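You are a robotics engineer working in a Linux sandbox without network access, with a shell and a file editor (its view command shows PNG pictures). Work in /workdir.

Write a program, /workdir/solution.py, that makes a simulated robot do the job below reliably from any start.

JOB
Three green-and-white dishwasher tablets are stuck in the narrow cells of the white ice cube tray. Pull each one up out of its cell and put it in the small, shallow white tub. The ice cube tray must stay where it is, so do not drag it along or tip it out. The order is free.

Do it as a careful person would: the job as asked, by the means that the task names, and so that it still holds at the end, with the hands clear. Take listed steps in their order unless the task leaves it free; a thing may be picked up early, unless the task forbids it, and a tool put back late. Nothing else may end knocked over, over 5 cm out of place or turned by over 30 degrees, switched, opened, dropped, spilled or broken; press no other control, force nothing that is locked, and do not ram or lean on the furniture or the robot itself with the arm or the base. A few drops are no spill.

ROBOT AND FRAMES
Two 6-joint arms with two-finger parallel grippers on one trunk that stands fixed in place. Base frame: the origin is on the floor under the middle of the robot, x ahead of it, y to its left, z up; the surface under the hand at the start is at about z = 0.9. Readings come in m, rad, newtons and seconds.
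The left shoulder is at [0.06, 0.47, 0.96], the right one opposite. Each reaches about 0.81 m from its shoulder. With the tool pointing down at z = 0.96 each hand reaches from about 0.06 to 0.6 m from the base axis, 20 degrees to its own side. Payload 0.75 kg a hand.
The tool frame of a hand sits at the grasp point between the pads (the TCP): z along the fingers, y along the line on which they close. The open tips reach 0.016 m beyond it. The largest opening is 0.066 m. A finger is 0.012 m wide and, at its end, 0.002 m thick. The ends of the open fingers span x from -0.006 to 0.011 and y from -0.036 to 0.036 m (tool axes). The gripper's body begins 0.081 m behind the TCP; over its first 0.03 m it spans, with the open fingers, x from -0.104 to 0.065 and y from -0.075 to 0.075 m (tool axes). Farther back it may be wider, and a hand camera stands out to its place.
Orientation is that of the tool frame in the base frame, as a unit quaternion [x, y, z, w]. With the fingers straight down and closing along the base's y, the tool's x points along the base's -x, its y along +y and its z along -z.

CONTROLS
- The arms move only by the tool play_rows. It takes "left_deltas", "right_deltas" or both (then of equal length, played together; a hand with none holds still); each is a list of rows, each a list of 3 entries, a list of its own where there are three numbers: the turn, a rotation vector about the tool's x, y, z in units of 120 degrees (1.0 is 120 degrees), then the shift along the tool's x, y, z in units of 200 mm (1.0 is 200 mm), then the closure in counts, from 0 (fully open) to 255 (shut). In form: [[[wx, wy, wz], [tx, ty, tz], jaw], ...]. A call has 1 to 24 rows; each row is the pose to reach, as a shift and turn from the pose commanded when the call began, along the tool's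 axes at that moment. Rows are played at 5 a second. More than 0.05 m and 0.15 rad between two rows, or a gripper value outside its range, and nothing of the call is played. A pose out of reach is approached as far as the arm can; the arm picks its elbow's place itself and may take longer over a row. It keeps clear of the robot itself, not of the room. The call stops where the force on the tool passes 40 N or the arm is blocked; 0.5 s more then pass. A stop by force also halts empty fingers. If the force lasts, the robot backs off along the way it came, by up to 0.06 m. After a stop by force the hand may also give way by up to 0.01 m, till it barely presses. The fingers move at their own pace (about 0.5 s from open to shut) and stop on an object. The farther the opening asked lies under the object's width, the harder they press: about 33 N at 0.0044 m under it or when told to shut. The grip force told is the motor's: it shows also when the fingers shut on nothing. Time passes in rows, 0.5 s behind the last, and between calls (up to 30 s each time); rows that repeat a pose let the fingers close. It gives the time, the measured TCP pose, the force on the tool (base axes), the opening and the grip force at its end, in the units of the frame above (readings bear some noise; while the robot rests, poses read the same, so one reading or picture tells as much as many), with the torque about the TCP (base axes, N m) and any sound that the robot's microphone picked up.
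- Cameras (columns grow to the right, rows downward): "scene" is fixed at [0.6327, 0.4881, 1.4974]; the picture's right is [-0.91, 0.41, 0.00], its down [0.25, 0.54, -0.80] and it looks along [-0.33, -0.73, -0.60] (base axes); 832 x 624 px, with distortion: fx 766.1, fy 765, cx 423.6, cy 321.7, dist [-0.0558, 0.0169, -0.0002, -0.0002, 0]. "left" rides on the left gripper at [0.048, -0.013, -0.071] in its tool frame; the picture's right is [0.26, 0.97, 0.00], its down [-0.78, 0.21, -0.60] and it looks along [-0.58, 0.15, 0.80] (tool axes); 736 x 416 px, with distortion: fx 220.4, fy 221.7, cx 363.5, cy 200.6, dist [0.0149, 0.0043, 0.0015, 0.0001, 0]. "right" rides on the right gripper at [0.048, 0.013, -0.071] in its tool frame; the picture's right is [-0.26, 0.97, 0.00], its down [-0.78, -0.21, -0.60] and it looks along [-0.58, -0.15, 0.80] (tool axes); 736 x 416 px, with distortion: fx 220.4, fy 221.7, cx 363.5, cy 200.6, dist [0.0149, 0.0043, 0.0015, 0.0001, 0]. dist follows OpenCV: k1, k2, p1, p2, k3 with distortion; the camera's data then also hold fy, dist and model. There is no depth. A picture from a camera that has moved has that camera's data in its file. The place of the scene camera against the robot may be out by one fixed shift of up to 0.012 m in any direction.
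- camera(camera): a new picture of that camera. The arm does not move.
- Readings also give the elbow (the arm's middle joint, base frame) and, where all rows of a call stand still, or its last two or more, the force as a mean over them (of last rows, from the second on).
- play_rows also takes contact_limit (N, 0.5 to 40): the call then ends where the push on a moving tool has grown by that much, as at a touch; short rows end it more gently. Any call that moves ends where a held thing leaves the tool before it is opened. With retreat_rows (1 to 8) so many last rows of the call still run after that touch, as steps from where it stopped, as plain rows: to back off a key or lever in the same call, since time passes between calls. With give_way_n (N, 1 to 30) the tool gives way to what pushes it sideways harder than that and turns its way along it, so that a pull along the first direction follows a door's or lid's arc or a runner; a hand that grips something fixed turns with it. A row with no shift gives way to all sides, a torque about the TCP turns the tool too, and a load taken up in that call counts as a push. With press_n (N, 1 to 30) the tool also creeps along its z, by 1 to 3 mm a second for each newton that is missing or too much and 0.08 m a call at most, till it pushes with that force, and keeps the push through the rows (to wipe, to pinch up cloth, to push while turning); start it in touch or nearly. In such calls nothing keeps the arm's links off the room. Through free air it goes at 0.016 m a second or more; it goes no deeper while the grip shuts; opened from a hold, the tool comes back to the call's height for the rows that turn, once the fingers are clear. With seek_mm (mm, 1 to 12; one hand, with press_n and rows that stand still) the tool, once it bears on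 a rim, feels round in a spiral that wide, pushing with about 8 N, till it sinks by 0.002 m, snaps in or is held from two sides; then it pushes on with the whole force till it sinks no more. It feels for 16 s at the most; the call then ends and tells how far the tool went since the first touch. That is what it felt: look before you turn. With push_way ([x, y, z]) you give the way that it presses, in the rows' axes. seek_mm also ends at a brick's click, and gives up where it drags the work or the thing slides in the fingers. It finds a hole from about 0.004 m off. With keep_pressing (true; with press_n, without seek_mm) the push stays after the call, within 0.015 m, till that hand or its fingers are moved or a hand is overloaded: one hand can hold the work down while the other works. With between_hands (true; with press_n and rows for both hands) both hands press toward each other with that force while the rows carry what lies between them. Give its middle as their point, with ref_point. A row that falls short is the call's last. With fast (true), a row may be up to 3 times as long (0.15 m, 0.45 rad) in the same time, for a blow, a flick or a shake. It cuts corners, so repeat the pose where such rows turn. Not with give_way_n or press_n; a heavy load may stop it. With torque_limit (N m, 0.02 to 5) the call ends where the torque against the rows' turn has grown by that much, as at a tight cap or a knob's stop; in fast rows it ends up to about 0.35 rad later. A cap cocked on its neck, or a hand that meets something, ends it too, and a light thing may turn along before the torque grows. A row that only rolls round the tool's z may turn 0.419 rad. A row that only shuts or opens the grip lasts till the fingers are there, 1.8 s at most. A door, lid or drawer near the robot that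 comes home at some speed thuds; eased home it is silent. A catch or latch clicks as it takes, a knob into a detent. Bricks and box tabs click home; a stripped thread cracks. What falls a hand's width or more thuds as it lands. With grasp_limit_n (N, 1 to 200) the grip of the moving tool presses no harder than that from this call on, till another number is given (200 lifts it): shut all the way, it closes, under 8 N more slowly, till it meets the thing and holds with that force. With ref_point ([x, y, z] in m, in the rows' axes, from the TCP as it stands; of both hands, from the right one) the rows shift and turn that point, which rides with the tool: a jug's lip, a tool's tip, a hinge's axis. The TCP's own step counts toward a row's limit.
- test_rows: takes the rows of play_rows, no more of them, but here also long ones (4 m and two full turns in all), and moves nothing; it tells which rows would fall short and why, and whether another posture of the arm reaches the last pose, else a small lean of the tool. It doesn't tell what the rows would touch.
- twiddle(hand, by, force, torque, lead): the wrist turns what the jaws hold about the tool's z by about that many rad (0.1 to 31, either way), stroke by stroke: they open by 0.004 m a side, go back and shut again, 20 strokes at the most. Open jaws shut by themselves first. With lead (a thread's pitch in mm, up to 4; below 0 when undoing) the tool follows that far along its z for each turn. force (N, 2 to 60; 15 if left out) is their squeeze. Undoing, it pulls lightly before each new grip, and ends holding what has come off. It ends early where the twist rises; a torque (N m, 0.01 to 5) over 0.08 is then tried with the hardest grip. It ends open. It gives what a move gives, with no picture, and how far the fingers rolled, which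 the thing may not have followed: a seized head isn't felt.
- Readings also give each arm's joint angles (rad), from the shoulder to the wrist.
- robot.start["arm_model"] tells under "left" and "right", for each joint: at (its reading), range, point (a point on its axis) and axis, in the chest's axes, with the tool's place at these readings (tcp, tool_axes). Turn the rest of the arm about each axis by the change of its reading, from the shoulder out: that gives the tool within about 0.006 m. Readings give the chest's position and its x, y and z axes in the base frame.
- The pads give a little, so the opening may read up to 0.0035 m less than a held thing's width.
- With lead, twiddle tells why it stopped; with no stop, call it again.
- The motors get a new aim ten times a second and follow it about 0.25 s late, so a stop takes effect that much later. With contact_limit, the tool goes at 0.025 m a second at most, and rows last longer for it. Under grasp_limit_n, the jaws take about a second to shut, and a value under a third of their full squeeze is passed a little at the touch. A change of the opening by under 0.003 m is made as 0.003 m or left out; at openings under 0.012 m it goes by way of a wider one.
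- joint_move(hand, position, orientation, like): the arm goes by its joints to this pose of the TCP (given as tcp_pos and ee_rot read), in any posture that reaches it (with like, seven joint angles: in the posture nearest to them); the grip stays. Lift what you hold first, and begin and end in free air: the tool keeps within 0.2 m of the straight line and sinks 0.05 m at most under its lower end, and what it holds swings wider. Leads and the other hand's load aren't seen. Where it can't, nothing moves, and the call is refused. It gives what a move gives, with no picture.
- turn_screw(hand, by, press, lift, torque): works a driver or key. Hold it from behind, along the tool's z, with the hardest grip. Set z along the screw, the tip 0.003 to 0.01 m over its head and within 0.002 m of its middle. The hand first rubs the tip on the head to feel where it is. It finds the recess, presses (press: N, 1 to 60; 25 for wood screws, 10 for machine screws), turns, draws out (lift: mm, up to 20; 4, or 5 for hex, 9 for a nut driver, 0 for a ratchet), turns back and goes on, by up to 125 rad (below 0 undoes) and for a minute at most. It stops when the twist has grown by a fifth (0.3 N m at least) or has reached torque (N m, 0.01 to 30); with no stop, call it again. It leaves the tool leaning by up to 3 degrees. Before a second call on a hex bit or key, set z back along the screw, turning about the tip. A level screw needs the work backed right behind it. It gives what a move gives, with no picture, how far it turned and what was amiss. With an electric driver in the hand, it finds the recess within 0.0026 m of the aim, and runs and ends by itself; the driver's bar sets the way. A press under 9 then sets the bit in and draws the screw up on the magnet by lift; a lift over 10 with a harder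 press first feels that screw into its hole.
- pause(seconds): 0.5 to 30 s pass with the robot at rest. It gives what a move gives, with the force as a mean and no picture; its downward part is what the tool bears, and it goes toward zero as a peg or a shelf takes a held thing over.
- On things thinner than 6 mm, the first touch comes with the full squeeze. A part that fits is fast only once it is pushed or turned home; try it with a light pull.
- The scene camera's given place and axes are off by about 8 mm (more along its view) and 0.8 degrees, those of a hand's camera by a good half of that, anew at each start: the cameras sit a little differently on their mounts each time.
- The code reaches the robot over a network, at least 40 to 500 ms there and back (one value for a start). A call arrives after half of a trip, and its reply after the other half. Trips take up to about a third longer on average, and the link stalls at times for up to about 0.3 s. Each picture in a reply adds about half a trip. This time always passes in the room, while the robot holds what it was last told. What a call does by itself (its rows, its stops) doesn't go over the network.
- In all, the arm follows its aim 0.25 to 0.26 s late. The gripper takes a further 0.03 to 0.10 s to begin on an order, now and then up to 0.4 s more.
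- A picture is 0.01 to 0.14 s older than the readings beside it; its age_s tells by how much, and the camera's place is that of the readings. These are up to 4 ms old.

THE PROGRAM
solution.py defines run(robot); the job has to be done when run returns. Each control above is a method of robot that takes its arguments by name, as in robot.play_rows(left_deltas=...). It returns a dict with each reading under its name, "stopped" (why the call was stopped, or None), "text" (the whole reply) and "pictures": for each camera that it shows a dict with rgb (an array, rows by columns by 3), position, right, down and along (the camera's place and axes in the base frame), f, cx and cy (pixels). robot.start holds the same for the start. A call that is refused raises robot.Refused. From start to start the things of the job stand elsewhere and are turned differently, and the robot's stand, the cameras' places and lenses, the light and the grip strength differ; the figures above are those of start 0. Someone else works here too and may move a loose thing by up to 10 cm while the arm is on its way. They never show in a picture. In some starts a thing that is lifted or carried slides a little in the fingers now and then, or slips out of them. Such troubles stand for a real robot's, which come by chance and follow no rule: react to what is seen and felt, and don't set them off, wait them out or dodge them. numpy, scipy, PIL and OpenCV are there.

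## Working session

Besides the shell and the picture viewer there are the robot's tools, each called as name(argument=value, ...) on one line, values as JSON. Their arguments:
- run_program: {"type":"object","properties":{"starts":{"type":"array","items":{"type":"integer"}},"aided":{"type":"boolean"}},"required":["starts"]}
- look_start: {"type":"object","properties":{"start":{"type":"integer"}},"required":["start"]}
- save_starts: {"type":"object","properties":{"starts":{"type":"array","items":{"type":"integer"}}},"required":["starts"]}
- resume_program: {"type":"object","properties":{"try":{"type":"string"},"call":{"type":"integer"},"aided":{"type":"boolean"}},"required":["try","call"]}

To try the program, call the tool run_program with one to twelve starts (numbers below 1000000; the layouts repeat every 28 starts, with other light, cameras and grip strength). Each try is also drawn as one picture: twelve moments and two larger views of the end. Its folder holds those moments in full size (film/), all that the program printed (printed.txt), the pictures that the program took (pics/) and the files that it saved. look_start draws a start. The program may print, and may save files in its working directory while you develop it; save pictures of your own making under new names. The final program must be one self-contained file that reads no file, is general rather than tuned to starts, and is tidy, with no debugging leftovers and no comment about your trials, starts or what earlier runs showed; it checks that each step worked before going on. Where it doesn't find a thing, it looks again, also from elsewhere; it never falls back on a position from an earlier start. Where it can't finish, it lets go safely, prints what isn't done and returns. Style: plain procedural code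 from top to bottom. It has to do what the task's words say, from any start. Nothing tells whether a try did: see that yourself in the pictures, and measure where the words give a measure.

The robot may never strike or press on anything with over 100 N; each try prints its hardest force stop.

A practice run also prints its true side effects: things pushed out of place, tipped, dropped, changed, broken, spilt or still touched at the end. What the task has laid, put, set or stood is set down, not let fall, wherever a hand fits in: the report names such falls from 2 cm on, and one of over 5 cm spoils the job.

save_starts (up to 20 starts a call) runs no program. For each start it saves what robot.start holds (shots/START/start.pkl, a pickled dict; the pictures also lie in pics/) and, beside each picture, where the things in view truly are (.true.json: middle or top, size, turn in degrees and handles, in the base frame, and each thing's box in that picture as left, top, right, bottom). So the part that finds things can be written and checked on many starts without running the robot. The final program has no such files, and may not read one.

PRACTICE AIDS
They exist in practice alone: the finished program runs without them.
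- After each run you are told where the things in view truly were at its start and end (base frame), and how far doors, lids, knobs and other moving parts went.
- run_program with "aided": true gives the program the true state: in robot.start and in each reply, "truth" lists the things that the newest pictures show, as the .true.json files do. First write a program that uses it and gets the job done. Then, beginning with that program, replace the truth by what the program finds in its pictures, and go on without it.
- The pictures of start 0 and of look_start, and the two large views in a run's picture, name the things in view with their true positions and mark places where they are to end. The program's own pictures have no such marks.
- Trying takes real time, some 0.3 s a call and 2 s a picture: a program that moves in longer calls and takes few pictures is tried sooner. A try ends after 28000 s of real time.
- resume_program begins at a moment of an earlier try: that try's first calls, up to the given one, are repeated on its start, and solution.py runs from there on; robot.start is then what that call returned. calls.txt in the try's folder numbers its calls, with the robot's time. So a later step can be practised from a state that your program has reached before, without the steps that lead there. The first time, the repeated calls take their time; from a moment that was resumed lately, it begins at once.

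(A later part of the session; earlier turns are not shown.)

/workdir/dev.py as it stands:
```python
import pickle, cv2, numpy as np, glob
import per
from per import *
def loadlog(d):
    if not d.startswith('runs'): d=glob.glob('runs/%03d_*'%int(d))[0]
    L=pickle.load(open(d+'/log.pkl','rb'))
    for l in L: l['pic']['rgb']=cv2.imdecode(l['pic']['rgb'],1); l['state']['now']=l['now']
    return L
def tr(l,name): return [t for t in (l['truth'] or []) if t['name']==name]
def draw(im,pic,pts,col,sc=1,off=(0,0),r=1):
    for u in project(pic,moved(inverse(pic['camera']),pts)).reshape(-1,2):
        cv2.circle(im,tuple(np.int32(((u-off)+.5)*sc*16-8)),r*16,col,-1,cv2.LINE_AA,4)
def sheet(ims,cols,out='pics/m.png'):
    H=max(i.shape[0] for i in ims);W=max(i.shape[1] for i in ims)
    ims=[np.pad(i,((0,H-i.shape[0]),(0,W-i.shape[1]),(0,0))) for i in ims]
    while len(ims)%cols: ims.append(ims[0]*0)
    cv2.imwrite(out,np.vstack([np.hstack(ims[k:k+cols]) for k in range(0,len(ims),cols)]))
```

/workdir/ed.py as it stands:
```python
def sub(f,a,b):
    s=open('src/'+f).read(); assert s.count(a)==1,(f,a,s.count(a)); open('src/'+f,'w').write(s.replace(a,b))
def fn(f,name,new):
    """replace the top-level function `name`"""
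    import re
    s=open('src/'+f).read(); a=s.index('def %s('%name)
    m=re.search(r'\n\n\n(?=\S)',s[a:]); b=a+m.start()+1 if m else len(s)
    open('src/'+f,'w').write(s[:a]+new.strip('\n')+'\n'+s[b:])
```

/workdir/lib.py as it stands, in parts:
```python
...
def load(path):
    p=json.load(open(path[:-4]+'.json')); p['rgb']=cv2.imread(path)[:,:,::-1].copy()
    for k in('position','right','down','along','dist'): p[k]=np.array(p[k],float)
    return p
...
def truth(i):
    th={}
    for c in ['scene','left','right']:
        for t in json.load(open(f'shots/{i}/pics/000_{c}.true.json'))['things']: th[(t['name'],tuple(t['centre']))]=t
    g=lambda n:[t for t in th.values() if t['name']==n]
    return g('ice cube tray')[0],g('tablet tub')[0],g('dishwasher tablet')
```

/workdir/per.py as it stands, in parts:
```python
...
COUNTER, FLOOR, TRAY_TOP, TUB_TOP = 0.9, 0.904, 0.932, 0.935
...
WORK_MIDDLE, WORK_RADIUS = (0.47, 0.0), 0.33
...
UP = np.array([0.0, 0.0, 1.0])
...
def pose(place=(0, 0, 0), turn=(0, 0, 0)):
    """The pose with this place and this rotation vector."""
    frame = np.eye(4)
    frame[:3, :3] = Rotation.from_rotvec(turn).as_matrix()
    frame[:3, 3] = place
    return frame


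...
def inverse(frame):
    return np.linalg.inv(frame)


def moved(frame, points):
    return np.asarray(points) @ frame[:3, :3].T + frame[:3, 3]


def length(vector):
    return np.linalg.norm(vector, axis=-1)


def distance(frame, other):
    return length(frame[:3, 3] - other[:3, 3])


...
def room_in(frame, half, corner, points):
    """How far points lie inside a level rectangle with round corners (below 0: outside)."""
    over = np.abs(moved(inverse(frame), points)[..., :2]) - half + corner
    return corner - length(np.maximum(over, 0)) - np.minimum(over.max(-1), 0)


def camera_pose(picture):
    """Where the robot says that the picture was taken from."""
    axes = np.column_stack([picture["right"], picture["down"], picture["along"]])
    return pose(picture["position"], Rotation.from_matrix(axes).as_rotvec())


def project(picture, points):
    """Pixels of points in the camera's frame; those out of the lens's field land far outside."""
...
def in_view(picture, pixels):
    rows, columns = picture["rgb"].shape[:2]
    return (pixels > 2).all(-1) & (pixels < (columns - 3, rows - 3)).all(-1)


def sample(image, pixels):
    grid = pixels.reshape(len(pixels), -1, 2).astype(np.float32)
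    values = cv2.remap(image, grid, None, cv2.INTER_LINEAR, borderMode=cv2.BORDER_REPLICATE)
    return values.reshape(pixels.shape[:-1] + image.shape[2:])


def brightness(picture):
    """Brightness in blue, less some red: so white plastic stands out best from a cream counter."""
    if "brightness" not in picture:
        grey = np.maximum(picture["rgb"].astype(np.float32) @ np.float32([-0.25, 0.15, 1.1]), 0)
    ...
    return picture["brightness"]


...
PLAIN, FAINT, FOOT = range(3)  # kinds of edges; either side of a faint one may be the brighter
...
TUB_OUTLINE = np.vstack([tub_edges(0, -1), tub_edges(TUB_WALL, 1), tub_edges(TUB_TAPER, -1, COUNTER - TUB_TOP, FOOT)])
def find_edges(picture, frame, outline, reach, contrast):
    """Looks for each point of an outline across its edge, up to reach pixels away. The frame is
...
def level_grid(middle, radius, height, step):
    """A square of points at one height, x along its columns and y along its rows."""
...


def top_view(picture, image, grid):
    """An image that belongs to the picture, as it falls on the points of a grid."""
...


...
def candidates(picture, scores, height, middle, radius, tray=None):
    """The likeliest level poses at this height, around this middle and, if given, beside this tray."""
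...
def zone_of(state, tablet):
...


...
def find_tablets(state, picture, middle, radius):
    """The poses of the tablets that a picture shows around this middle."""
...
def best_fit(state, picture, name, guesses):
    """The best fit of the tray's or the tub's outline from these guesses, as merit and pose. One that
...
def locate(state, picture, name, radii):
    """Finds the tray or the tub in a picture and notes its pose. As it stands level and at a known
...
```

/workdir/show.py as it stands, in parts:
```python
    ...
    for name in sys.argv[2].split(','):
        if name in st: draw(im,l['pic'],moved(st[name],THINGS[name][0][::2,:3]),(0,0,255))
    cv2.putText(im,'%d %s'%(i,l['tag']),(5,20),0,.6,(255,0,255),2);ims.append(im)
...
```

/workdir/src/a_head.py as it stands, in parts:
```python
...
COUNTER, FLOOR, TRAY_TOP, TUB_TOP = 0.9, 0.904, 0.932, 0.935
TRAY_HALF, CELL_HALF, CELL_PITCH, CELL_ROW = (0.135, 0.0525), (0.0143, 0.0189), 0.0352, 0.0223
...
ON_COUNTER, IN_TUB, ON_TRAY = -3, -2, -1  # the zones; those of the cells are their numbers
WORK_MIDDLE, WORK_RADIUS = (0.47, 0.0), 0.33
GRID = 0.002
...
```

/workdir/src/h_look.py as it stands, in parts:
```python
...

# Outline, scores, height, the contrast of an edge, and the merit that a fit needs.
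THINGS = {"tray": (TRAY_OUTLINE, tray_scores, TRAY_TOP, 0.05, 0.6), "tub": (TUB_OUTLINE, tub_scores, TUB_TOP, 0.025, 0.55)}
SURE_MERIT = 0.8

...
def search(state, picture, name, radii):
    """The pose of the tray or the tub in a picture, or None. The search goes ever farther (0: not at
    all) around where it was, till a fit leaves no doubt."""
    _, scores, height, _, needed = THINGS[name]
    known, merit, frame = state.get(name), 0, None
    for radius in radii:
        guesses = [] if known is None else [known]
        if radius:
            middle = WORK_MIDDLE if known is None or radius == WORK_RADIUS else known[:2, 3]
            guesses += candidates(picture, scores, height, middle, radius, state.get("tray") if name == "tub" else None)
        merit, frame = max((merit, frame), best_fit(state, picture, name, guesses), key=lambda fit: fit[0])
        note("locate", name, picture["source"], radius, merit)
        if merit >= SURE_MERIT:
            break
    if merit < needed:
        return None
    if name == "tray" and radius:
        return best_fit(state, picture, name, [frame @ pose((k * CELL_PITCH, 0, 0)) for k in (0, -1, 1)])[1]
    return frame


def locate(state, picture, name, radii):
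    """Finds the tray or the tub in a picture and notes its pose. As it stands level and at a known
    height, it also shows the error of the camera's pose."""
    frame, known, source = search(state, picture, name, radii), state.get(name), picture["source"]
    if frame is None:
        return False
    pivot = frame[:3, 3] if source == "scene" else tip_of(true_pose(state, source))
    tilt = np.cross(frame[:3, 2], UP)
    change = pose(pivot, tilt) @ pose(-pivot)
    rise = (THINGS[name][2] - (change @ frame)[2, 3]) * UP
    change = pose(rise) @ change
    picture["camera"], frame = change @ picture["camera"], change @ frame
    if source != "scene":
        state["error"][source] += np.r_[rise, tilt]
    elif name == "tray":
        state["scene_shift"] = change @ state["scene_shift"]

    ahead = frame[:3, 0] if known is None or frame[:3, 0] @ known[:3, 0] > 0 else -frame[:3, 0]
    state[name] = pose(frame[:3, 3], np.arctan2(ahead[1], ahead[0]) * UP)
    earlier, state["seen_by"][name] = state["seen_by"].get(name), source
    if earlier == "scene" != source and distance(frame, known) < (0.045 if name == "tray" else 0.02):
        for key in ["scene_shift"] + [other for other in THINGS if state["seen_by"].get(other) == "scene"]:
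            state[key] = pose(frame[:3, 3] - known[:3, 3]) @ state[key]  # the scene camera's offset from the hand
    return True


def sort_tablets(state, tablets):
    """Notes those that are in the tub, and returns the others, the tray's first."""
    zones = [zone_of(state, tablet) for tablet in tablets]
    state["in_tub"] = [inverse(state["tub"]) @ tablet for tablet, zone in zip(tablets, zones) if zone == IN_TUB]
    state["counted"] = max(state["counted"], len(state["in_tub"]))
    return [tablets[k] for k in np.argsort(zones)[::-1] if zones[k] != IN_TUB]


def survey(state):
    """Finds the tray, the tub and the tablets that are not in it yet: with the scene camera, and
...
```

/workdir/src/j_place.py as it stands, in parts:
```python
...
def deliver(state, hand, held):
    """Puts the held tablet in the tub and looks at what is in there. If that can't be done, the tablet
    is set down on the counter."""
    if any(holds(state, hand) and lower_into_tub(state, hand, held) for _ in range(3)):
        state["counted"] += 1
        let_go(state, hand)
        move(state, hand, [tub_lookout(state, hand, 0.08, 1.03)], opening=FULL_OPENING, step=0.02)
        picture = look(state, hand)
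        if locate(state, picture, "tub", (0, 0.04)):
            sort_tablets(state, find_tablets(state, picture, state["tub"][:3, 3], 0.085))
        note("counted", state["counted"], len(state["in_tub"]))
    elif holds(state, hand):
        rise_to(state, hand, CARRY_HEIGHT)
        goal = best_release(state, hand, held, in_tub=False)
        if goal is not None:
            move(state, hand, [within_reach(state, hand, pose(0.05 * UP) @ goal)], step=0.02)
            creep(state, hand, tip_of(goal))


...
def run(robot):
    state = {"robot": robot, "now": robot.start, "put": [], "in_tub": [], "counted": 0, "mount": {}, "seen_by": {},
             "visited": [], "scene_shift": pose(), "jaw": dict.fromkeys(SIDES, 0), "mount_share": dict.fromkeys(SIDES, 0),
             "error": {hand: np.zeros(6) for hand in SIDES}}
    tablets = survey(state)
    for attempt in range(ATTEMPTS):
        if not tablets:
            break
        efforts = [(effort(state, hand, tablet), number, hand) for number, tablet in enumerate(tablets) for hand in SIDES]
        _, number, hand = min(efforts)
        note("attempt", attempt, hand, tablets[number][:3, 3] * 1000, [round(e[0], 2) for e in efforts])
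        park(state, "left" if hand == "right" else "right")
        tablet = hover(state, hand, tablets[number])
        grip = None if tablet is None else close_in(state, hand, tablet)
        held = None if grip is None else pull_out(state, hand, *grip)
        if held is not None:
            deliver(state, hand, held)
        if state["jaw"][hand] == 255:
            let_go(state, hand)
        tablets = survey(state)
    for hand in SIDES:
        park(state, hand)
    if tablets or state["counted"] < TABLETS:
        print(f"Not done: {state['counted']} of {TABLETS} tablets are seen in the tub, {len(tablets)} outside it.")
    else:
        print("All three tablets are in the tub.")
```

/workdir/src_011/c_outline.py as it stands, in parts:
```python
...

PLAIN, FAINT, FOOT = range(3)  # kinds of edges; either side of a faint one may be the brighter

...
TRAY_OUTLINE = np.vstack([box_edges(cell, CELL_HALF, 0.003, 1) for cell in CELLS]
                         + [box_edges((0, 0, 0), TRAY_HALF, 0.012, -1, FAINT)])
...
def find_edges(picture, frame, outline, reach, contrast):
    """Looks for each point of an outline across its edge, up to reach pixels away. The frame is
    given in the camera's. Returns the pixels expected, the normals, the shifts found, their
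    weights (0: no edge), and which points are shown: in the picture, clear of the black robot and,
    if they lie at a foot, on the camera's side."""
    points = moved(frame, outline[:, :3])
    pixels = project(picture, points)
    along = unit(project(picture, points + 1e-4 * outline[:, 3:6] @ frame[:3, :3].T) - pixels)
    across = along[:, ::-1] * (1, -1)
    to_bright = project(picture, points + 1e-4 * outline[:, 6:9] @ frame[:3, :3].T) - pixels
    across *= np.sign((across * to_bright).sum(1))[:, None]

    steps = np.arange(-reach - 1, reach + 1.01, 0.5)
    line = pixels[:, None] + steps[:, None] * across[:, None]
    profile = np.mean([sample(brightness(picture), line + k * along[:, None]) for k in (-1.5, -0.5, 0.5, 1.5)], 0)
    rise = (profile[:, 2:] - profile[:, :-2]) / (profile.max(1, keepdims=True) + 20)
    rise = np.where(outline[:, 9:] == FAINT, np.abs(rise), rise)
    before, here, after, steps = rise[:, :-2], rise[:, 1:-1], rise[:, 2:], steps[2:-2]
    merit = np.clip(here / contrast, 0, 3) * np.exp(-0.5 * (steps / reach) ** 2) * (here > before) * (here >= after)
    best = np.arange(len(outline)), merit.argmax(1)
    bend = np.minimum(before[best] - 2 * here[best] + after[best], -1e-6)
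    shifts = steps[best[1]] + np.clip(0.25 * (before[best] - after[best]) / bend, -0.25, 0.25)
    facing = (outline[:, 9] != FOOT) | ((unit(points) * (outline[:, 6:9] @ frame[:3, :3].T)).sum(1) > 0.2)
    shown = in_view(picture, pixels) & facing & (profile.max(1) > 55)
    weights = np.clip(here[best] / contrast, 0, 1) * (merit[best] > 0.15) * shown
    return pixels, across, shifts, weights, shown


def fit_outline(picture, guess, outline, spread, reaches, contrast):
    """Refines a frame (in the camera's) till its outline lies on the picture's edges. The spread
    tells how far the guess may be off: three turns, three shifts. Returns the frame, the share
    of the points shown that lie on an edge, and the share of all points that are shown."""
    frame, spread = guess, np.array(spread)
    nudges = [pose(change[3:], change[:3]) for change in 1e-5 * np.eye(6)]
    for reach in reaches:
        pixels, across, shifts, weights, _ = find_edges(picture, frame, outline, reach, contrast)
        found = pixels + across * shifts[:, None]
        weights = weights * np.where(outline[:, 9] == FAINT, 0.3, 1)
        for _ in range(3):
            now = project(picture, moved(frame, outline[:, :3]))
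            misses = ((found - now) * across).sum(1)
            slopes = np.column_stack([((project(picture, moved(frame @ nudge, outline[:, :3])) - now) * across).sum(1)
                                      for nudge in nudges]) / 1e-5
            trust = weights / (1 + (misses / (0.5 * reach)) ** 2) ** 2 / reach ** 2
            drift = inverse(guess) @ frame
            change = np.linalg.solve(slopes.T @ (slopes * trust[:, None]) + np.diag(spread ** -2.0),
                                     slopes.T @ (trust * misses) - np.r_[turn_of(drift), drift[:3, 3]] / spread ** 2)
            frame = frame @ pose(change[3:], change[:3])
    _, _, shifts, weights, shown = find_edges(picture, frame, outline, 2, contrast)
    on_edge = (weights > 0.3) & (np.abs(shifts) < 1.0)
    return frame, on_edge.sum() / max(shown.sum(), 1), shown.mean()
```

View /workdir/pics/m.png

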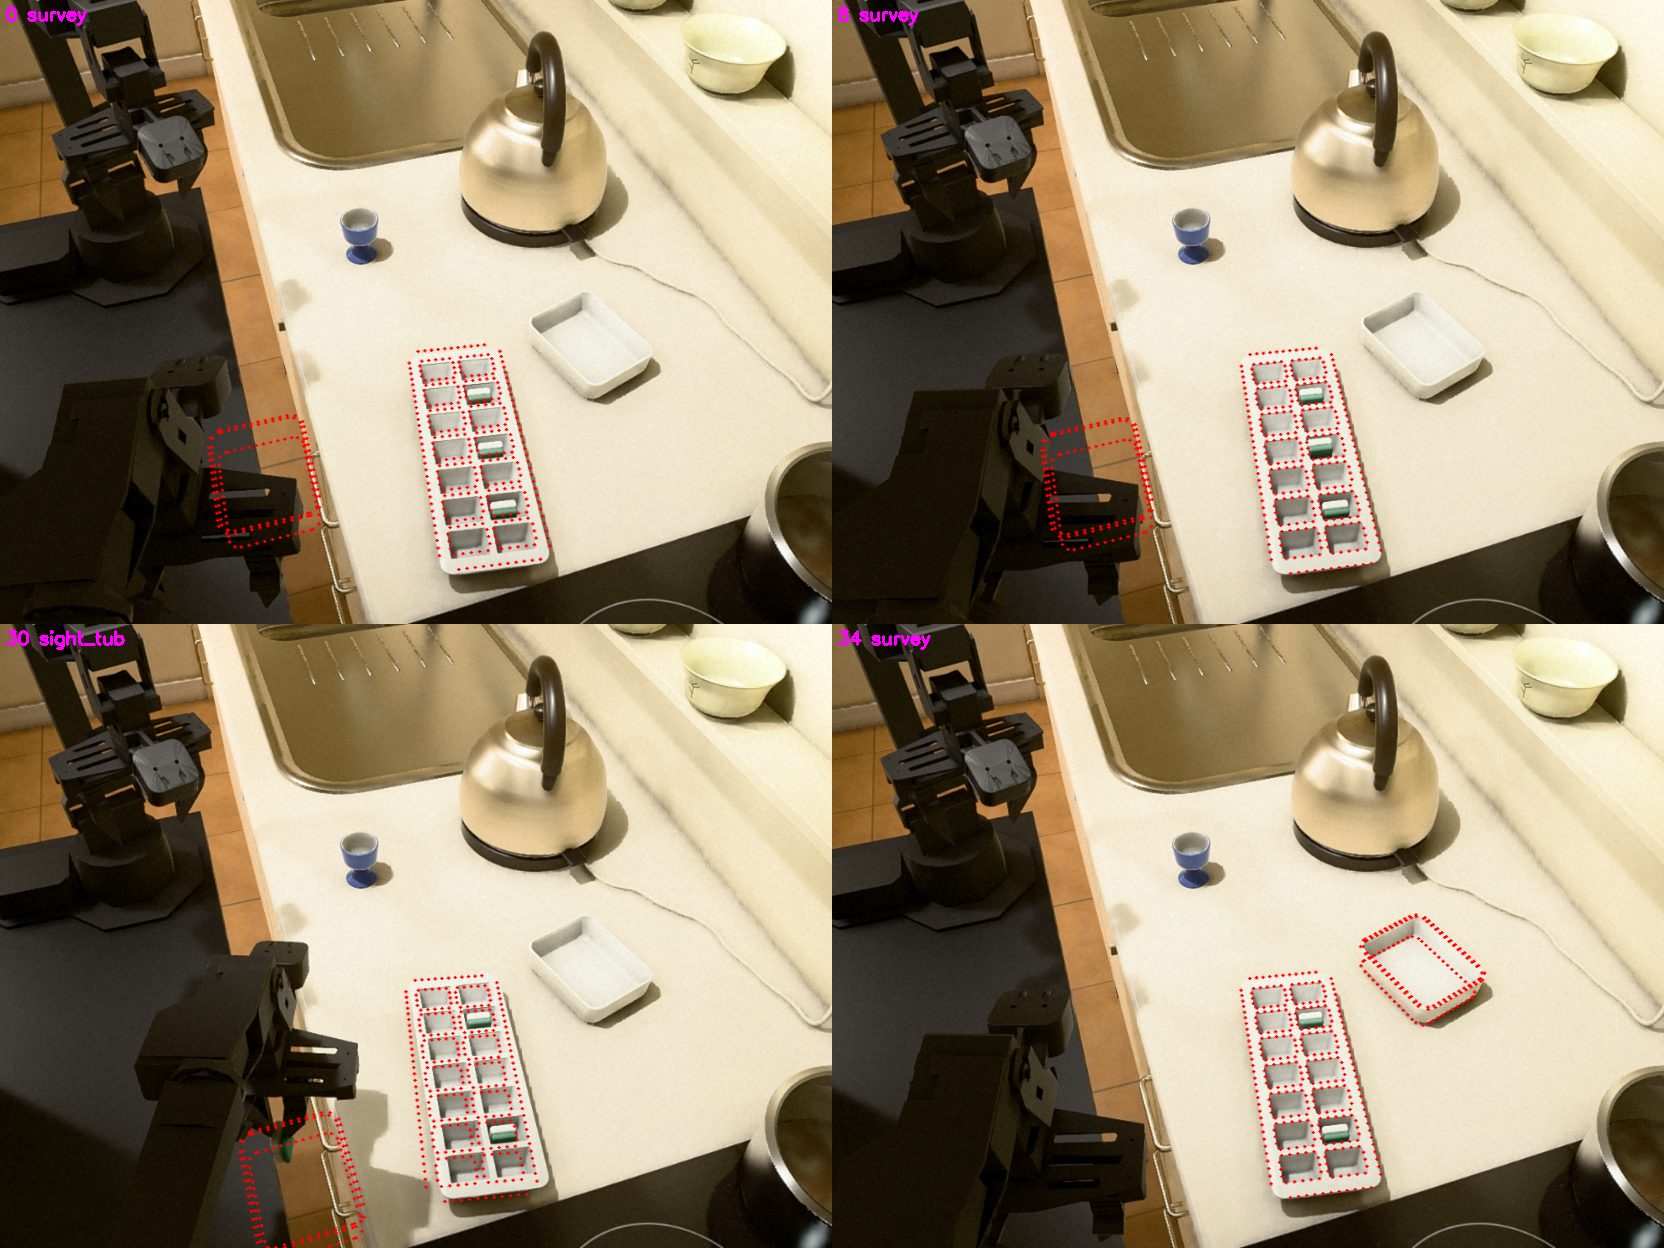

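```bash
cd /workdir && ls shots | wc -l && ls runs && cat > fp.py <<'E'
"""features of true and false tub fits"""
from dev import *
import sys,glob,pickle
from multiprocessing import Pool
def feats(pic,frame):
    cam=pic['camera'];f=inverse(cam)@frame
    _,_,sh,w,shown=find_edges(pic,f,TUB_OUTLINE,2,0.025)
    on=(w>.3)&(np.abs(sh)<1)
    g=np.array([(x,y,0) for x in np.linspace(-.05,.05,7) for y in np.linspace(-.04,.04,6)])
    ring=TUB_OUTLINE[TUB_OUTLINE[:,9]==FOOT][::3,:3]*(1.7,1.8,1)
    def col(p):
        px=project(pic,moved(f,p));ok=in_view(pic,px);c=sample(pic['rgb'].astype(np.float32),px[None])[0];b=sample(brightness(pic),px[None])[0]
        ok2=ok&(b>55)
        return ok.mean(),ok2.mean(),(np.median((c[ok2,0]-c[ok2,2])/(c[ok2,0]+c[ok2,2])) if ok2.sum()>3 else np.nan),(np.median(b[ok2]) if ok2.sum()>3 else np.nan)
    # sides
    P=TUB_OUTLINE[:,:3];side=np.where(np.abs(P[:,0])/.0625>np.abs(P[:,1])/.05,(P[:,0]>0)*1,2+(P[:,1]>0))
    rim=TUB_OUTLINE[:,9]!=FOOT
    sides=[on[rim&(side==k)].mean() for k in range(4)]
    return [on.sum()/max(shown.sum(),1),shown.mean(),*col(g),*col(ring),np.percentile(brightness(pic),90),*sorted(sides)]
def job(d):
    L=loadlog(d);R=[]
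    for i,l in enumerate(L):
        if l['tag'] not in('survey','sight_tub','find_tub','<genexpr>','lower_into_tub','deliver'): continue
        tub=tr(l,'tablet tub');tray=tr(l,'ice cube tray');st=dict(l['state']);pic=dict(l['pic'])
        if not tub: continue
        T=pose(np.r_[tub[0]['centre'][:2],TUB_TOP],np.radians(tub[0]['yaw'])*UP)
        if pic['source']=='scene':
            if not locate(st,pic,'tray',(0.05,WORK_RADIUS) if 'tray' in st else (WORK_RADIUS,)): continue
        sc=pic['source']=='scene'
        G=candidates(pic,tub_scores,TUB_TOP,WORK_MIDDLE if sc else T[:2,3],WORK_RADIUS if sc else .15,st.get('tray'))+[T]+([st['tub']] if 'tub' in st else [])
        st.pop('tub',None)
        for g in G:
            m,f=best_fit(st,pic,'tub',[g])
            if f is None: continue
            R.append((d,i,pic['source'],l['tag'],m,distance(f,T),np.degrees(np.arccos(min(abs(f[:3,0]@T[:3,0]),1))),f[:3,3],feats(pic,f)))
    return R
if __name__=='__main__':
    with Pool(2) as p: R=sum(p.map(job,sorted(glob.glob('runs/01[012]_*'))),[])
    pickle.dump(R,open('fp.pkl','wb'));print(len(R))
E
time OMP_NUM_THREADS=1 python3 fp.py
```

```text
28
003_start0
004_start0
004_start11
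004_start2
004_start3
004_start5
004_start9
005_start11
006_start11
007_start11
008_start0
008_start1
008_start2
008_start3
008_start4
008_start5
008_start6
008_start7
008_start8
008_start9
009_start2
009_start5
009_start6
009_start9
010_start2
010_start5
010_start9
011_start10
011_start12
011_start13
011_start14
011_start15
011_start16
011_start3
011_start4
012_start10
012_start13
012_start17
012_start18
012_start19
012_start20
012_start21
012_start3
4057
real	2m35.936s
user	4m44.056s
sys	0m9.688s
```

```bash
cd /workdir && cat > fp2.py <<'E'
import pickle,numpy as np
np.set_printoptions(suppress=True,precision=2,linewidth=220)
R=pickle.load(open('fp.pkl','rb'))
names='on shown iv ib icol ibr rv rb rcol rbr p90 s0 s1 s2 s3'.split()
for sc in (True,False):
    Q=[r for r in R if (r[2]=='scene')==sc]
    best={}
    for r in Q:
        if r[5]<(.03) and r[6]<10 and r[4]>best.get(r[:2],(0,)*5)[4]: best[r[:2]]=r
    T=list(best.values());F=[r for r in Q if not(r[5]<.03 and r[6]<10)]
    print('scene' if sc else 'hand',len(T),len(F),'pics',len({r[:2] for r in Q}))
    A=np.array([[r[4]]+r[8] for r in T]);print('   merit',*names)
    for p in(0,5,25,50,75,100):print(p,np.nanpercentile(A,p,axis=0))
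    print('false')
    seen=set()
    n=0
    for r in sorted(F,key=lambda r:-r[4]):
        if r[:2] in seen: continue
        seen.add(r[:2]);n+=1
        if n>14:break
        print(r[0][5:],r[1],'%.2f d%.0f a%.0f'%(r[4],r[5]*1000,r[6]),r[7][:2],np.array(r[8]),'true %.2f'%best.get(r[:2],(0,)*5)[4])
E
python3 fp2.py
```

```text
scene 196 1254 pics 196
   merit on shown iv ib icol ibr rv rb rcol rbr p90 s0 s1 s2 s3
0 [  0.35   0.37   0.21   0.93   0.1    0.02  79.47   0.66   0.4    0.05  90.61 148.96   0.     0.     0.1    0.17]
5 [  0.53   0.55   0.52   0.93   0.39   0.03  93.65   0.66   0.46   0.06 126.51 155.57   0.06   0.22   0.41   0.74]
25 [  0.67   0.69   0.69   1.     0.74   0.05 130.55   1.     0.74   0.08 160.19 177.98   0.36   0.62   0.78   0.98]
50 [  0.73   0.75   0.76   1.     0.93   0.07 156.57   1.     0.86   0.1  184.58 194.87   0.57   0.76   0.96   1.  ]
75 [  0.79   0.82   0.81   1.     1.     0.1  191.65   1.     1.     0.12 201.55 208.07   0.71   0.97   1.     1.  ]
100 [  0.93   0.97   0.83   1.     1.     0.21 240.65   1.     1.     0.24 226.49 231.68   1.     1.     1.     1.  ]
false
012_start17 30 0.77 d408 a16 [ 0.21 -0.12] [  0.83   0.26   1.     0.21   0.22  97.85   0.63   0.26   0.17 104.29 208.05   0.     0.07   0.2    0.93] true 0.73
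012_start17 22 0.75 d408 a16 [ 0.2 -0.1] [  0.81   0.29   1.     0.29   0.25  88.65   0.69   0.37   0.15 119.71 207.91   0.     0.15   0.15   0.95] true 0.73
012_start17 0 0.75 d394 a18 [ 0.19 -0.01] [  0.81   0.27   1.     0.14   0.38  59.84   1.     0.4    0.08 198.98 208.16   0.     0.02   0.39   0.83] true 0.74
012_start17 43 0.72 d425 a15 [ 0.18 -0.09] [  0.78   0.28   1.     0.05    nan    nan   0.8    0.43   0.09 191.2  205.28   0.     0.04   0.48   0.74] true 0.55
012_start20 36 0.72 d379 a82 [ 0.21 -0.13] [  0.82   0.24   1.     0.02    nan    nan   0.69   0.31   0.11 163.78 185.81   0.     0.07   0.09   0.93] true 0.63
012_start20 32 0.70 d378 a82 [ 0.21 -0.13] [  0.8    0.24   1.     0.02    nan    nan   0.69   0.31   0.1  167.56 187.68   0.     0.07   0.07   0.91] true 0.69
012_start20 38 0.69 d379 a82 [ 0.21 -0.13] [  0.78   0.24   1.     0.02    nan    nan   0.69   0.31   0.11 168.27 192.52   0.     0.07   0.07   0.9 ] true 0.82
012_start17 8 0.69 d418 a15 [ 0.18 -0.08] [  0.74   0.26   1.     0.05    nan    nan   0.83   0.46   0.09 189.93 208.27   0.     0.02   0.37   0.72] true 0.74
012_start19 40 0.68 d18 a89 [ 0.58 -0.04] [  0.72   0.44   1.     0.43   0.05 137.42   1.     0.66   0.09 173.87 179.63   0.     0.02   0.72   0.83] true 0.74
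012_start17 61 0.68 d417 a15 [ 0.18 -0.07] [  0.73   0.27   1.     0.1    0.38  57.1    0.83   0.46   0.09 189.69 208.12   0.     0.02   0.39   0.72] true 0.78
012_start17 41 0.68 d426 a15 [ 0.18 -0.09] [  0.73   0.27   1.     0.05    nan    nan   0.8    0.4    0.09 193.14 206.88   0.     0.04   0.43   0.69] true 0.59
012_start20 0 0.68 d373 a82 [ 0.22 -0.14] [  0.77   0.24   1.     0.02    nan    nan   0.69   0.31   0.11 168.35 193.06   0.     0.09   0.09   0.84] true 0.79
012_start17 47 0.66 d432 a74 [ 0.17 -0.08] [  0.79   0.23   1.     0.07    nan    nan   0.94   0.37   0.08 196.88 208.26   0.     0.     0.31   0.83] true 0.76
011_start16 32 0.64 d393 a31 [ 0.35 -0.3 ] [  0.69   0.25   1.     0.05    nan    nan   1.     0.6    0.13 164.37 208.97   0.     0.     0.07   0.5 ] true 0.93
hand 217 1451 pics 218
   merit on shown iv ib icol ibr rv rb rcol rbr p90 s0 s1 s2 s3
0 [  0.05   0.17   0.03   0.43   0.    -0.    83.45   0.4    0.03   0.    91.11 132.18   0.     0.     0.     0.  ]
5 [  0.33   0.41   0.37   0.79   0.47   0.   107.18   0.51   0.4    0.02 117.38 160.33   0.     0.15   0.27   0.41]
25 [  0.57   0.6    0.51   0.98   0.69   0.05 133.32   0.6    0.51   0.08 147.7  175.36   0.1    0.33   0.5    0.7 ]
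50 [  0.66   0.69   0.62   1.     0.86   0.07 151.51   0.77   0.6    0.1  165.85 188.66   0.24   0.47   0.65   0.84]
75 [  0.73   0.76   0.72   1.     0.95   0.1  170.     0.86   0.77   0.12 181.55 199.37   0.4    0.6    0.79   0.95]
100 [  0.86   0.91   0.82   1.     1.     0.15 252.66   1.     0.97   0.21 252.34 254.2    0.84   0.97   0.98   1.  ]
false
012_start3 33 0.68 d142 a48 [0.56 0.07] [  0.73   0.31   1.     0.      nan    nan   1.     0.63   0.08 176.09 175.73   0.     0.     0.67   0.71] true 0.66
012_start19 10 0.65 d16 a88 [ 0.59 -0.01] [  0.68   0.56   1.     0.79   0.08 147.13   0.71   0.54   0.12 159.23 173.9    0.02   0.26   0.74   0.85] true 0.71
012_start19 24 0.65 d21 a88 [ 0.59 -0.01] [  0.68   0.56   1.     0.62   0.09 122.68   0.8    0.57   0.11 178.07 182.27   0.09   0.19   0.78   0.83] true 0.78
011_start15 6 0.64 d110 a45 [0.57 0.02] [  0.69   0.3    1.     0.      nan    nan   1.     0.57   0.1  195.17 188.97   0.     0.     0.39   0.71] true 0.56
011_start10 22 0.64 d34 a7 [0.56 0.08] [  0.68   0.36   0.67   0.67   0.11 131.92   0.51   0.51   0.11 165.67 175.26   0.     0.5    0.5    0.53] true 0.72
011_start3 7 0.63 d35 a2 [ 0.51 -0.08] [  0.67   0.4    0.69   0.69   0.1  136.37   0.49   0.49   0.09 179.56 188.66   0.     0.4    0.59   0.6 ] true 0.68
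011_start15 29 0.63 d124 a40 [0.56 0.04] [  0.67   0.28   1.     0.      nan    nan   1.     0.66   0.1  188.6  184.53   0.     0.     0.37   0.62] true 0.58
011_start16 7 0.62 d20 a89 [0.55 0.06] [  0.65   0.6    1.     0.79   0.06 211.27   0.8    0.63   0.06 220.48 222.4    0.22   0.22   0.71   0.78] true 0.72
012_start20 11 0.62 d31 a2 [ 0.54 -0.01] [  0.66   0.34   0.57   0.57   0.07 138.86   0.46   0.4    0.09 181.35 186.07   0.     0.21   0.52   0.61] true 0.59
012_start3 10 0.62 d35 a1 [ 0.51 -0.08] [  0.66   0.4    0.69   0.69   0.09 144.42   0.49   0.49   0.09 189.06 199.11   0.     0.34   0.54   0.64] true 0.66
010_start9 11 0.61 d40 a2 [0.5  0.04] [  0.66   0.33   0.5    0.5    0.06 132.34   0.37   0.37   0.05 167.92 179.04   0.     0.12   0.57   0.59] true 0.59
011_start3 17 0.61 d37 a2 [ 0.5  -0.08] [  0.65   0.4    0.71   0.71   0.1  125.21   0.51   0.51   0.09 179.54 191.44   0.     0.43   0.48   0.6 ] true 0.76
011_start3 18 0.61 d118 a32 [0.59 0.03] [  0.65   0.36   1.     0.      nan    nan   1.     0.6    0.08 203.82 204.93   0.     0.     0.53   0.91] true 0.57
011_start14 16 0.61 d14 a90 [ 0.6  -0.05] [  0.63   0.68   1.     0.86   0.1  127.77   0.83   0.66   0.15 123.44 172.06   0.09   0.21   0.71   0.87] true 0.85
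```

```bash
cd /workdir && cat > fp3.py <<'E'
import pickle,numpy as np,collections
np.set_printoptions(suppress=True,precision=2,linewidth=220)
R=pickle.load(open('fp.pkl','rb'))
P=collections.defaultdict(list)
for r in R:P[r[:2]].append(r)
def ok(r): return r[5]<.028 and r[6]<10
forms={
 'old':lambda f:f[0]*min(4*f[1],1)*(.9+.1*f[1]),
 'old+in':lambda f:f[0]*min(4*f[1],1)*(.9+.1*f[1])*min(f[3]/.35,1),
 'sqrt':lambda f:f[0]*min(f[1]/.8,1)**.5*min(f[3]/.35,1),
 'p.3':lambda f:f[0]*min(f[1]/.8,1)**.3*min(f[3]/.35,1),
 'lin':lambda f:f[0]*min(f[1]/.8,1),
 'llr':lambda f:.3+(f[0]-.3)*min(f[1]/.8,1),
 'llr4':lambda f:.4+(f[0]-.4)*min(f[1]/.8,1),
 'llr4in':lambda f:.4+(f[0]-.4)*min(f[1]/.8,1)*min(f[3]/.35,1),
 'llr.2':lambda f:.2+(f[0]-.2)*min(f[1]/.8,1),
}
for sc in(True,False):
  print('scene' if sc else 'hand')
  for n,F in forms.items():
    T=np.array([(max([F(r[8]) for r in q if ok(r)],default=0),max([F(r[8]) for r in q if not ok(r)],default=0)) for q in P.values() if (q[0][2]=='scene')==sc])
    wrong=np.sort(T[T[:,1]>T[:,0],1])[::-1][:4];allf=np.sort(T[:,1])[::-1]
    print('%-7s'%n,'false wins',wrong,'top false',allf[[0,2,5,10,20]],'true accepted at top-false / 5th / win: %.2f %.2f %.2f'%((T[:,0]>allf[0]).mean(),(T[:,0]>allf[5]).mean(),(T[:,0]>(wrong[0] if len(wrong) else 0)).mean()),'true pct',np.percentile(T[:,0],[5,10,25,50,75]))
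E
python3 fp3.py
```

```text
scene
old     false wins [0.77 0.75 0.75 0.72] top false [0.77 0.75 0.7  0.68 0.6 ] true accepted at top-false / 5th / win: 0.33 0.67 0.33 true pct [0.53 0.58 0.67 0.73 0.79]
old+in  false wins [0.56 0.54 0.51 0.5 ] top false [0.68 0.62 0.6  0.58 0.55] true accepted at top-false / 5th / win: 0.70 0.86 0.90 true pct [0.5  0.57 0.67 0.73 0.79]
sqrt    false wins [0.41 0.36 0.34 0.32] top false [0.61 0.59 0.54 0.53 0.5 ] true accepted at top-false / 5th / win: 0.81 0.88 0.95 true pct [0.43 0.52 0.66 0.74 0.78]
p.3     false wins [0.43 0.41 0.38 0.37] top false [0.61 0.61 0.56 0.54 0.52] true accepted at top-false / 5th / win: 0.84 0.89 0.96 true pct [0.47 0.55 0.67 0.74 0.8 ]
lin     false wins [0.34 0.33 0.32 0.29] top false [0.61 0.59 0.54 0.49 0.46] true accepted at top-false / 5th / win: 0.73 0.85 0.95 true pct [0.37 0.46 0.6  0.71 0.77]
llr     false wins [0.45 0.42 0.4  0.39] top false [0.61 0.59 0.54 0.53 0.51] true accepted at top-false / 5th / win: 0.82 0.89 0.96 true pct [0.47 0.53 0.65 0.73 0.78]
llr4    false wins [0.5  0.48 0.48 0.47] top false [0.61 0.61 0.56 0.55 0.53] true accepted at top-false / 5th / win: 0.83 0.90 0.95 true pct [0.5  0.56 0.67 0.74 0.79]
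llr4in  false wins [0.47 0.46 0.43 0.42] top false [0.61 0.61 0.56 0.54 0.53] true accepted at top-false / 5th / win: 0.83 0.89 0.97 true pct [0.49 0.55 0.67 0.74 0.79]
llr.2   false wins [0.41 0.37 0.37 0.33] top false [0.61 0.59 0.54 0.51 0.48] true accepted at top-false / 5th / win: 0.80 0.88 0.95 true pct [0.44 0.51 0.63 0.73 0.77]
hand
old     false wins [0.68 0.64 0.63 0.62] top false [0.68 0.65 0.63 0.61 0.58] true accepted at top-false / 5th / win: 0.43 0.60 0.43 true pct [0.29 0.45 0.57 0.66 0.73]
old+in  false wins [0.62 0.61 0.52 0.51] top false [0.65 0.64 0.62 0.61 0.57] true accepted at top-false / 5th / win: 0.54 0.64 0.64 true pct [0.26 0.45 0.57 0.66 0.73]
sqrt    false wins [0.45 0.44 0.43 0.39] top false [0.6  0.57 0.57 0.55 0.52] true accepted at top-false / 5th / win: 0.49 0.54 0.84 true pct [0.23 0.38 0.49 0.59 0.69]
p.3     false wins [0.48 0.47 0.47 0.42] top false [0.61 0.6  0.6  0.56 0.53] true accepted at top-false / 5th / win: 0.56 0.61 0.84 true pct [0.24 0.42 0.53 0.63 0.71]
lin     false wins [0.41 0.38 0.36 0.36] top false [0.59 0.56 0.53 0.52 0.48] true accepted at top-false / 5th / win: 0.34 0.47 0.69 true pct [0.21 0.31 0.39 0.5  0.64]
llr     false wins [0.46 0.45 0.45 0.44] top false [0.6  0.57 0.57 0.55 0.52] true accepted at top-false / 5th / win: 0.46 0.54 0.83 true pct [0.33 0.41 0.5  0.58 0.67]
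llr4    false wins [0.5  0.49 0.48 0.48] top false [0.6  0.6  0.59 0.56 0.53] true accepted at top-false / 5th / win: 0.51 0.58 0.84 true pct [0.4  0.45 0.53 0.61 0.69]
llr4in  false wins [0.5  0.49 0.48 0.45] top false [0.6  0.6  0.59 0.56 0.53] true accepted at top-false / 5th / win: 0.51 0.58 0.84 true pct [0.4  0.45 0.53 0.61 0.69]
llr.2   false wins [0.43 0.43 0.42 0.4 ] top false [0.6  0.57 0.56 0.54 0.51] true accepted at top-false / 5th / win: 0.44 0.50 0.84 true pct [0.26 0.38 0.46 0.56 0.66]
```

```bash
cd /workdir && python3 - <<'E'
from ed import *
sub('h_look.py','''# Outline, scores, height, the contrast of an edge, and the merit that a fit needs.
THINGS = {"tray": (TRAY_OUTLINE, tray_scores, TRAY_TOP, 0.05, 0.6), "tub": (TUB_OUTLINE, tub_scores, TUB_TOP, 0.025, 0.55)}
''','''# Ample: how much of the outline has to show for full merit. Needed: the least merit of a fit.
THINGS = {"tray": dict(outline=TRAY_OUTLINE, scores=tray_scores, height=TRAY_TOP, contrast=0.05, ample=0.3, needed=0.6),
          "tub": dict(outline=TUB_OUTLINE, scores=tub_scores, height=TUB_TOP, contrast=0.025, ample=0.8, needed=0.55)}
''')
fn('h_look.py','best_fit','''def plausible(state, picture, name, frame):
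    """Whether the tray or the tub could stand so: level, on the counter, and the tub beside the tray
    and white inside."""
    if frame[2, 2] < 0.98 or abs(frame[2, 3] - THINGS[name]["height"]) > 0.035 or frame[0, 3] < COUNTER_EDGE:
        return False
    inside = top_view(picture, brightness(picture), level_grid(frame[:3, 3], 0.04, frame[2, 3], 0.01))
    on_tray = "tray" in state and room_in(state["tray"], TRAY_HALF, 0, frame[:3, 3]) > -0.02
    return name == "tray" or (inside > DARK).mean() > 0.2 and not on_tray


def best_fit(state, picture, name, guesses):
    """The best fit of the tray's or the tub's outline from these guesses, as merit and pose. One that
    lies where the thing was is a little preferred."""
    thing, camera, fits = THINGS[name], picture["camera"], [(0, None)]
    spread = (0.05, 0.05, 0.2, 0.05, 0.05, 0.02)
    if picture["source"] == "scene":  # once the tray has shown this camera's height and tilt, they are trusted
        spread = (0.002, 0.002, 1, 1, 1, 0.0004) if name == "tub" and "tray" in state else (0.02, 0.02, 1, 1, 1, 0.01)
    for guess in guesses:
        frame, on_edge, shown = fit_outline(picture, inverse(camera) @ guess, thing["outline"], spread, thing["contrast"])
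        frame = camera @ frame
        if plausible(state, picture, name, frame):
            merit = on_edge * np.sqrt(min(shown / thing["ample"], 1)) * (0.92 + 0.1 * shown)
            unmoved = name in state and distance(frame, state[name]) < 0.02 and abs(frame[:3, 0] @ state[name][:3, 0]) > 0.99
            fits.append((merit + 0.1 * unmoved, frame))
    return max(fits, key=lambda fit: fit[0])
''')
sub('h_look.py','''    _, scores, height, _, needed = THINGS[name]
    known, merit, frame = state.get(name), 0, None
''','''    thing, known, merit, frame = THINGS[name], state.get(name), 0, None
''')
sub('h_look.py','''            guesses += candidates(picture, scores, height, middle, radius, state.get("tray") if name == "tub" else None)
''','''            beside = state.get("tray") if name == "tub" else None
            guesses += candidates(picture, thing["scores"], thing["height"], middle, radius, beside)
''')
sub('h_look.py','if merit < needed:','if merit < thing["needed"]:')
sub('h_look.py','THINGS[name][2] -','THINGS[name]["height"] -')
sub('c_outline.py','spread, reaches, contrast):','spread, contrast):')
sub('c_outline.py','for reach in reaches:','for reach in (8, 6, 4, 3, 2, 1.5):')
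sub('c_outline.py','profile.max(1) > 55','profile.max(1) > DARK')
sub('c_outline.py','PLAIN, FAINT, FOOT =','DARK = 55  # the robot is darker than this, the white things are brighter\nPLAIN, FAINT, FOOT =')
sub('a_head.py','WORK_MIDDLE, WORK_RADIUS = (0.47, 0.0), 0.33','COUNTER_EDGE, WORK_MIDDLE, WORK_RADIUS = 0.25, (0.5, 0.0), 0.3')
fn('h_look.py','sort_tablets','''def sort_tablets(state, tablets):
    """Counts those that are in the tub, and returns the others, the tray's first. Tablets that lie close
    together may show as one, so one that is seen where the last was let go also adds to the count."""
    zones = [zone_of(state, tablet) for tablet in tablets]
    state["in_tub"] = [inverse(state["tub"]) @ tablet for tablet, zone in zip(tablets, zones) if zone == IN_TUB]
    arrived = [count for spot, count in state["let_go"] for seen in state["in_tub"] if distance(spot, seen) < 0.03]
    state["counted"] = max(state["counted"], len(state["in_tub"]), *arrived)
    return [tablets[k] for k in np.argsort(zones)[::-1] if zones[k] != IN_TUB]
''')
sub('j_place.py','''        state["counted"] += 1
''','''        state["let_go"].append((state["put"][-1], state["counted"] + 1))
''')
sub('j_place.py','"put": [], ','"put": [], "let_go": [], ')
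E
grep -n "fit_outline" src/*.py; sed -i 's/THINGS\[name\]\[0\]/THINGS[name]["outline"]/' show.py
```

```text
src/c_outline.py:71:def fit_outline(picture, guess, outline, spread, contrast):
src/f_fingers.py:30:    tool = fit_outline(picture, guess @ pose(shifts[merit.argmax(), 0]), outline, [0.005] * 6, (6, 4, 3, 2, 1), 0.12)[0]
src/h_look.py:56:        frame, on_edge, shown = fit_outline(picture, inverse(camera) @ guess, thing["outline"], spread, thing["contrast"])
```

```bash
cd /workdir && python3 - <<'E'
from ed import *
sub('c_outline.py','spread, contrast):','spread, contrast, reaches=(8, 6, 4, 3, 2, 1.5)):')
sub('c_outline.py','for reach in (8, 6, 4, 3, 2, 1.5):','for reach in reaches:')
sub('f_fingers.py','[0.005] * 6, (6, 4, 3, 2, 1), 0.12)','[0.005] * 6, 0.12, (6, 4, 3, 2, 1))')
E
./build.sh; ls shots/0 shots/0/pics; cat lib.py | head -40
```

```text
shots/0:
pics
start.pkl

shots/0/pics:
000_left.json
000_left.png
000_left.true.json
000_right.json
000_right.png
000_right.true.json
000_scene.json
000_scene.png
000_scene.true.json
import numpy as np, cv2, json, pickle, glob
from scipy.spatial.transform import Rotation as Rot
def load(path):
    p=json.load(open(path[:-4]+'.json')); p['rgb']=cv2.imread(path)[:,:,::-1].copy()
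    for k in('position','right','down','along','dist'): p[k]=np.array(p[k],float)
    return p
def campose(p):
    R=np.column_stack([p['right'],p['down'],p['along']]); u,_,v=np.linalg.svd(R)
    T=np.eye(4);T[:3,:3]=u@v;T[:3,3]=p['position'];return T
def proj(p,Xc):
    x=Xc[...,0]/Xc[...,2];y=Xc[...,1]/Xc[...,2];k1,k2,p1,p2,k3=p['dist'];r=x*x+y*y;g=1+r*(k1+r*(k2+r*k3))
    return np.stack([p['f']*(x*g+2*p1*x*y+p2*(r+2*x*x))+p['cx'],p['fy']*(y*g+p1*(r+2*y*y)+2*p2*x*y)+p['cy']],-1)
def ap(T,X): return X@T[:3,:3].T+T[:3,3]
def pose(x,y,z,yaw):
    T=np.eye(4);T[:3,:3]=Rot.from_euler('z',yaw).as_matrix();T[:3,3]=x,y,z;return T
def rect(p,Tco,hx,hy,res,z=0):
    xs=np.arange(-hx,hx+1e-9,res);ys=np.arange(-hy,hy+1e-9,res)
    X,Y=np.meshgrid(xs,ys);uv=proj(p,ap(Tco,np.stack([X,Y,np.full_like(X,z)],-1))).astype(np.float32)
    return cv2.remap(p['rgb'],uv[...,0],uv[...,1],cv2.INTER_CUBIC)
def truth(i):
    th={}
    for c in ['scene','left','right']:
        for t in json.load(open(f'shots/{i}/pics/000_{c}.true.json'))['things']: th[(t['name'],tuple(t['centre']))]=t
    g=lambda n:[t for t in th.values() if t['name']==n]
    return g('ice cube tray')[0],g('tablet tub')[0],g('dishwasher tablet')
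```

save_starts(starts=[100,101,102,103,104,105,106,107,108,109,110,111,112,113,114,115,116,117,118,119])

```text
shots/100: start.pkl, pics/000_scene.true.json, pics/000_right.true.json, pics/000_left.true.json
shots/101: start.pkl, pics/000_scene.true.json, pics/000_right.true.json, pics/000_left.true.json
shots/102: start.pkl, pics/000_scene.true.json, pics/000_right.true.json, pics/000_left.true.json
shots/103: start.pkl, pics/000_scene.true.json, pics/000_right.true.json, pics/000_left.true.json
shots/104: start.pkl, pics/000_scene.true.json, pics/000_right.true.json, pics/000_left.true.json
shots/105: start.pkl, pics/000_scene.true.json, pics/000_right.true.json, pics/000_left.true.json
shots/106: start.pkl, pics/000_scene.true.json, pics/000_right.true.json, pics/000_left.true.json
shots/107: start.pkl, pics/000_scene.true.json, pics/000_right.true.json, pics/000_left.true.json
shots/108: start.pkl, pics/000_scene.true.json, pics/000_right.true.json, pics/000_left.true.json
shots/109: start.pkl, pics/000_scene.true.json, pics/000_right.true.json, pics/000_left.true.json
shots/110: start.pkl, pics/000_scene.true.json, pics/000_right.true.json, pics/000_left.true.json
shots/111: start.pkl, pics/000_scene.true.json, pics/000_right.true.json, pics/000_left.true.json
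shots/112: start.pkl, pics/000_scene.true.json, pics/000_right.true.json, pics/000_left.true.json
shots/113: start.pkl, pics/000_scene.true.json, pics/000_right.true.json, pics/000_left.true.json
shots/114: start.pkl, pics/000_scene.true.json, pics/000_right.true.json, pics/000_left.true.json
shots/115: start.pkl, pics/000_scene.true.json, pics/000_right.true.json, pics/000_left.true.json
shots/116: start.pkl, pics/000_scene.true.json, pics/000_right.true.json, pics/000_left.true.json
shots/117: start.pkl, pics/000_scene.true.json, pics/000_right.true.json, pics/000_left.true.json
shots/118: start.pkl, pics/000_scene.true.json, pics/000_right.true.json, pics/000_left.true.json
shots/119: start.pkl, pics/000_scene.true.json, pics/000_right.true.json, pics/000_left.true.json
```

save_starts(starts=[120,121,122,123,124,125,126,127,128,129,130,131,132,133,134,135,136,137,138,139])

```text
shots/120: start.pkl, pics/000_scene.true.json, pics/000_right.true.json, pics/000_left.true.json
shots/121: start.pkl, pics/000_scene.true.json, pics/000_right.true.json, pics/000_left.true.json
shots/122: start.pkl, pics/000_scene.true.json, pics/000_right.true.json, pics/000_left.true.json
shots/123: start.pkl, pics/000_scene.true.json, pics/000_right.true.json, pics/000_left.true.json
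shots/124: start.pkl, pics/000_scene.true.json, pics/000_right.true.json, pics/000_left.true.json
shots/125: start.pkl, pics/000_scene.true.json, pics/000_right.true.json, pics/000_left.true.json
shots/126: start.pkl, pics/000_scene.true.json, pics/000_right.true.json, pics/000_left.true.json
shots/127: start.pkl, pics/000_scene.true.json, pics/000_right.true.json, pics/000_left.true.json
shots/128: start.pkl, pics/000_scene.true.json, pics/000_right.true.json, pics/000_left.true.json
shots/129: start.pkl, pics/000_scene.true.json, pics/000_right.true.json, pics/000_left.true.json
shots/130: start.pkl, pics/000_scene.true.json, pics/000_right.true.json, pics/000_left.true.json
shots/131: start.pkl, pics/000_scene.true.json, pics/000_right.true.json, pics/000_left.true.json
shots/132: start.pkl, pics/000_scene.true.json, pics/000_right.true.json, pics/000_left.true.json
shots/133: start.pkl, pics/000_scene.true.json, pics/000_right.true.json, pics/000_left.true.json
shots/134: start.pkl, pics/000_scene.true.json, pics/000_right.true.json, pics/000_left.true.json
shots/135: start.pkl, pics/000_scene.true.json, pics/000_right.true.json, pics/000_left.true.json
shots/136: start.pkl, pics/000_scene.true.json, pics/000_right.true.json, pics/000_left.true.json
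shots/137: start.pkl, pics/000_scene.true.json, pics/000_right.true.json, pics/000_left.true.json
shots/138: start.pkl, pics/000_scene.true.json, pics/000_right.true.json, pics/000_left.true.json
shots/139: start.pkl, pics/000_scene.true.json, pics/000_right.true.json, pics/000_left.true.json
```

```bash
cd /workdir && cat > first.py <<'E'
"""first survey on the saved starts' scene pictures"""
from dev import *
import lib,sys,os
from multiprocessing import Pool
def job(i):
    S=pickle.load(open(f'shots/{i}/start.pkl','rb'));pic=dict(S['pictures']['scene'],source='scene');pic['camera']=camera_pose(pic)
    st=dict(put=[],let_go=[],in_tub=[],counted=0,seen_by={},scene_shift=pose())
    per.TXT.clear()
    seen=[locate(st,pic,n,(WORK_RADIUS,)) for n in THINGS]
    m=[float(t.split()[-1]) for t in per.TXT]
    tray,tub,tabs=lib.truth(i);o='%3d m%.2f/%.2f '%(i,*m)
    if not all(seen): return o+'MISSED '+str(seen)
    e1=(st['tray'][:2,3]-tray['centre'][:2])*1000;e2=(st['tub'][:2,3]-tub['centre'][:2])*1000
    a=lambda T,t:(np.degrees(np.arctan2(T[1,0],T[0,0]))-t['yaw']+90)%180-90
    F=sort_tablets(st,find_tablets(st,pic,WORK_MIDDLE,WORK_RADIUS))
    et=[min(length((f[:2,3]-t['centre'][:2])*1000-e1) for t in tabs) for f in F]
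    bad=length(e2-e1)>8 or abs(a(st['tub'],tub))>4 or length(e1)>25 or len(F)!=3 or max(et)>6 or st['counted']
    return o+'tray %.0f tub-tray %.0f a%.0f/%.0f tabs %s %s'%(length(e1),length(e2-e1),a(st['tray'],tray),a(st['tub'],tub),np.round(et),'BAD' if bad else '')
if __name__=='__main__':
    with Pool(2) as p: R=p.map(job,sorted(map(int,os.listdir('shots'))))
    for r in R:
        if 'BAD' in r or 'MISS' in r or '-v' in sys.argv: print(r)
    print(np.round(np.percentile([float(r[10:14]) for r in R],[0,5,10,25,50])*100))
E
time OMP_NUM_THREADS=1 python3 first.py
```

```text
 23 m0.97/0.56 tray 25 tub-tray 0 a0/0 tabs [3. 3. 5.] BAD
131 m0.90/0.70 tray 26 tub-tray 1 a-0/-1 tabs [0. 0. 1.] BAD
138 m0.64/0.00 MISSED [True, False]
[ 0. 60. 64. 69. 76.]
real	0m51.548s
user	1m36.243s
sys	0m1.453s
```

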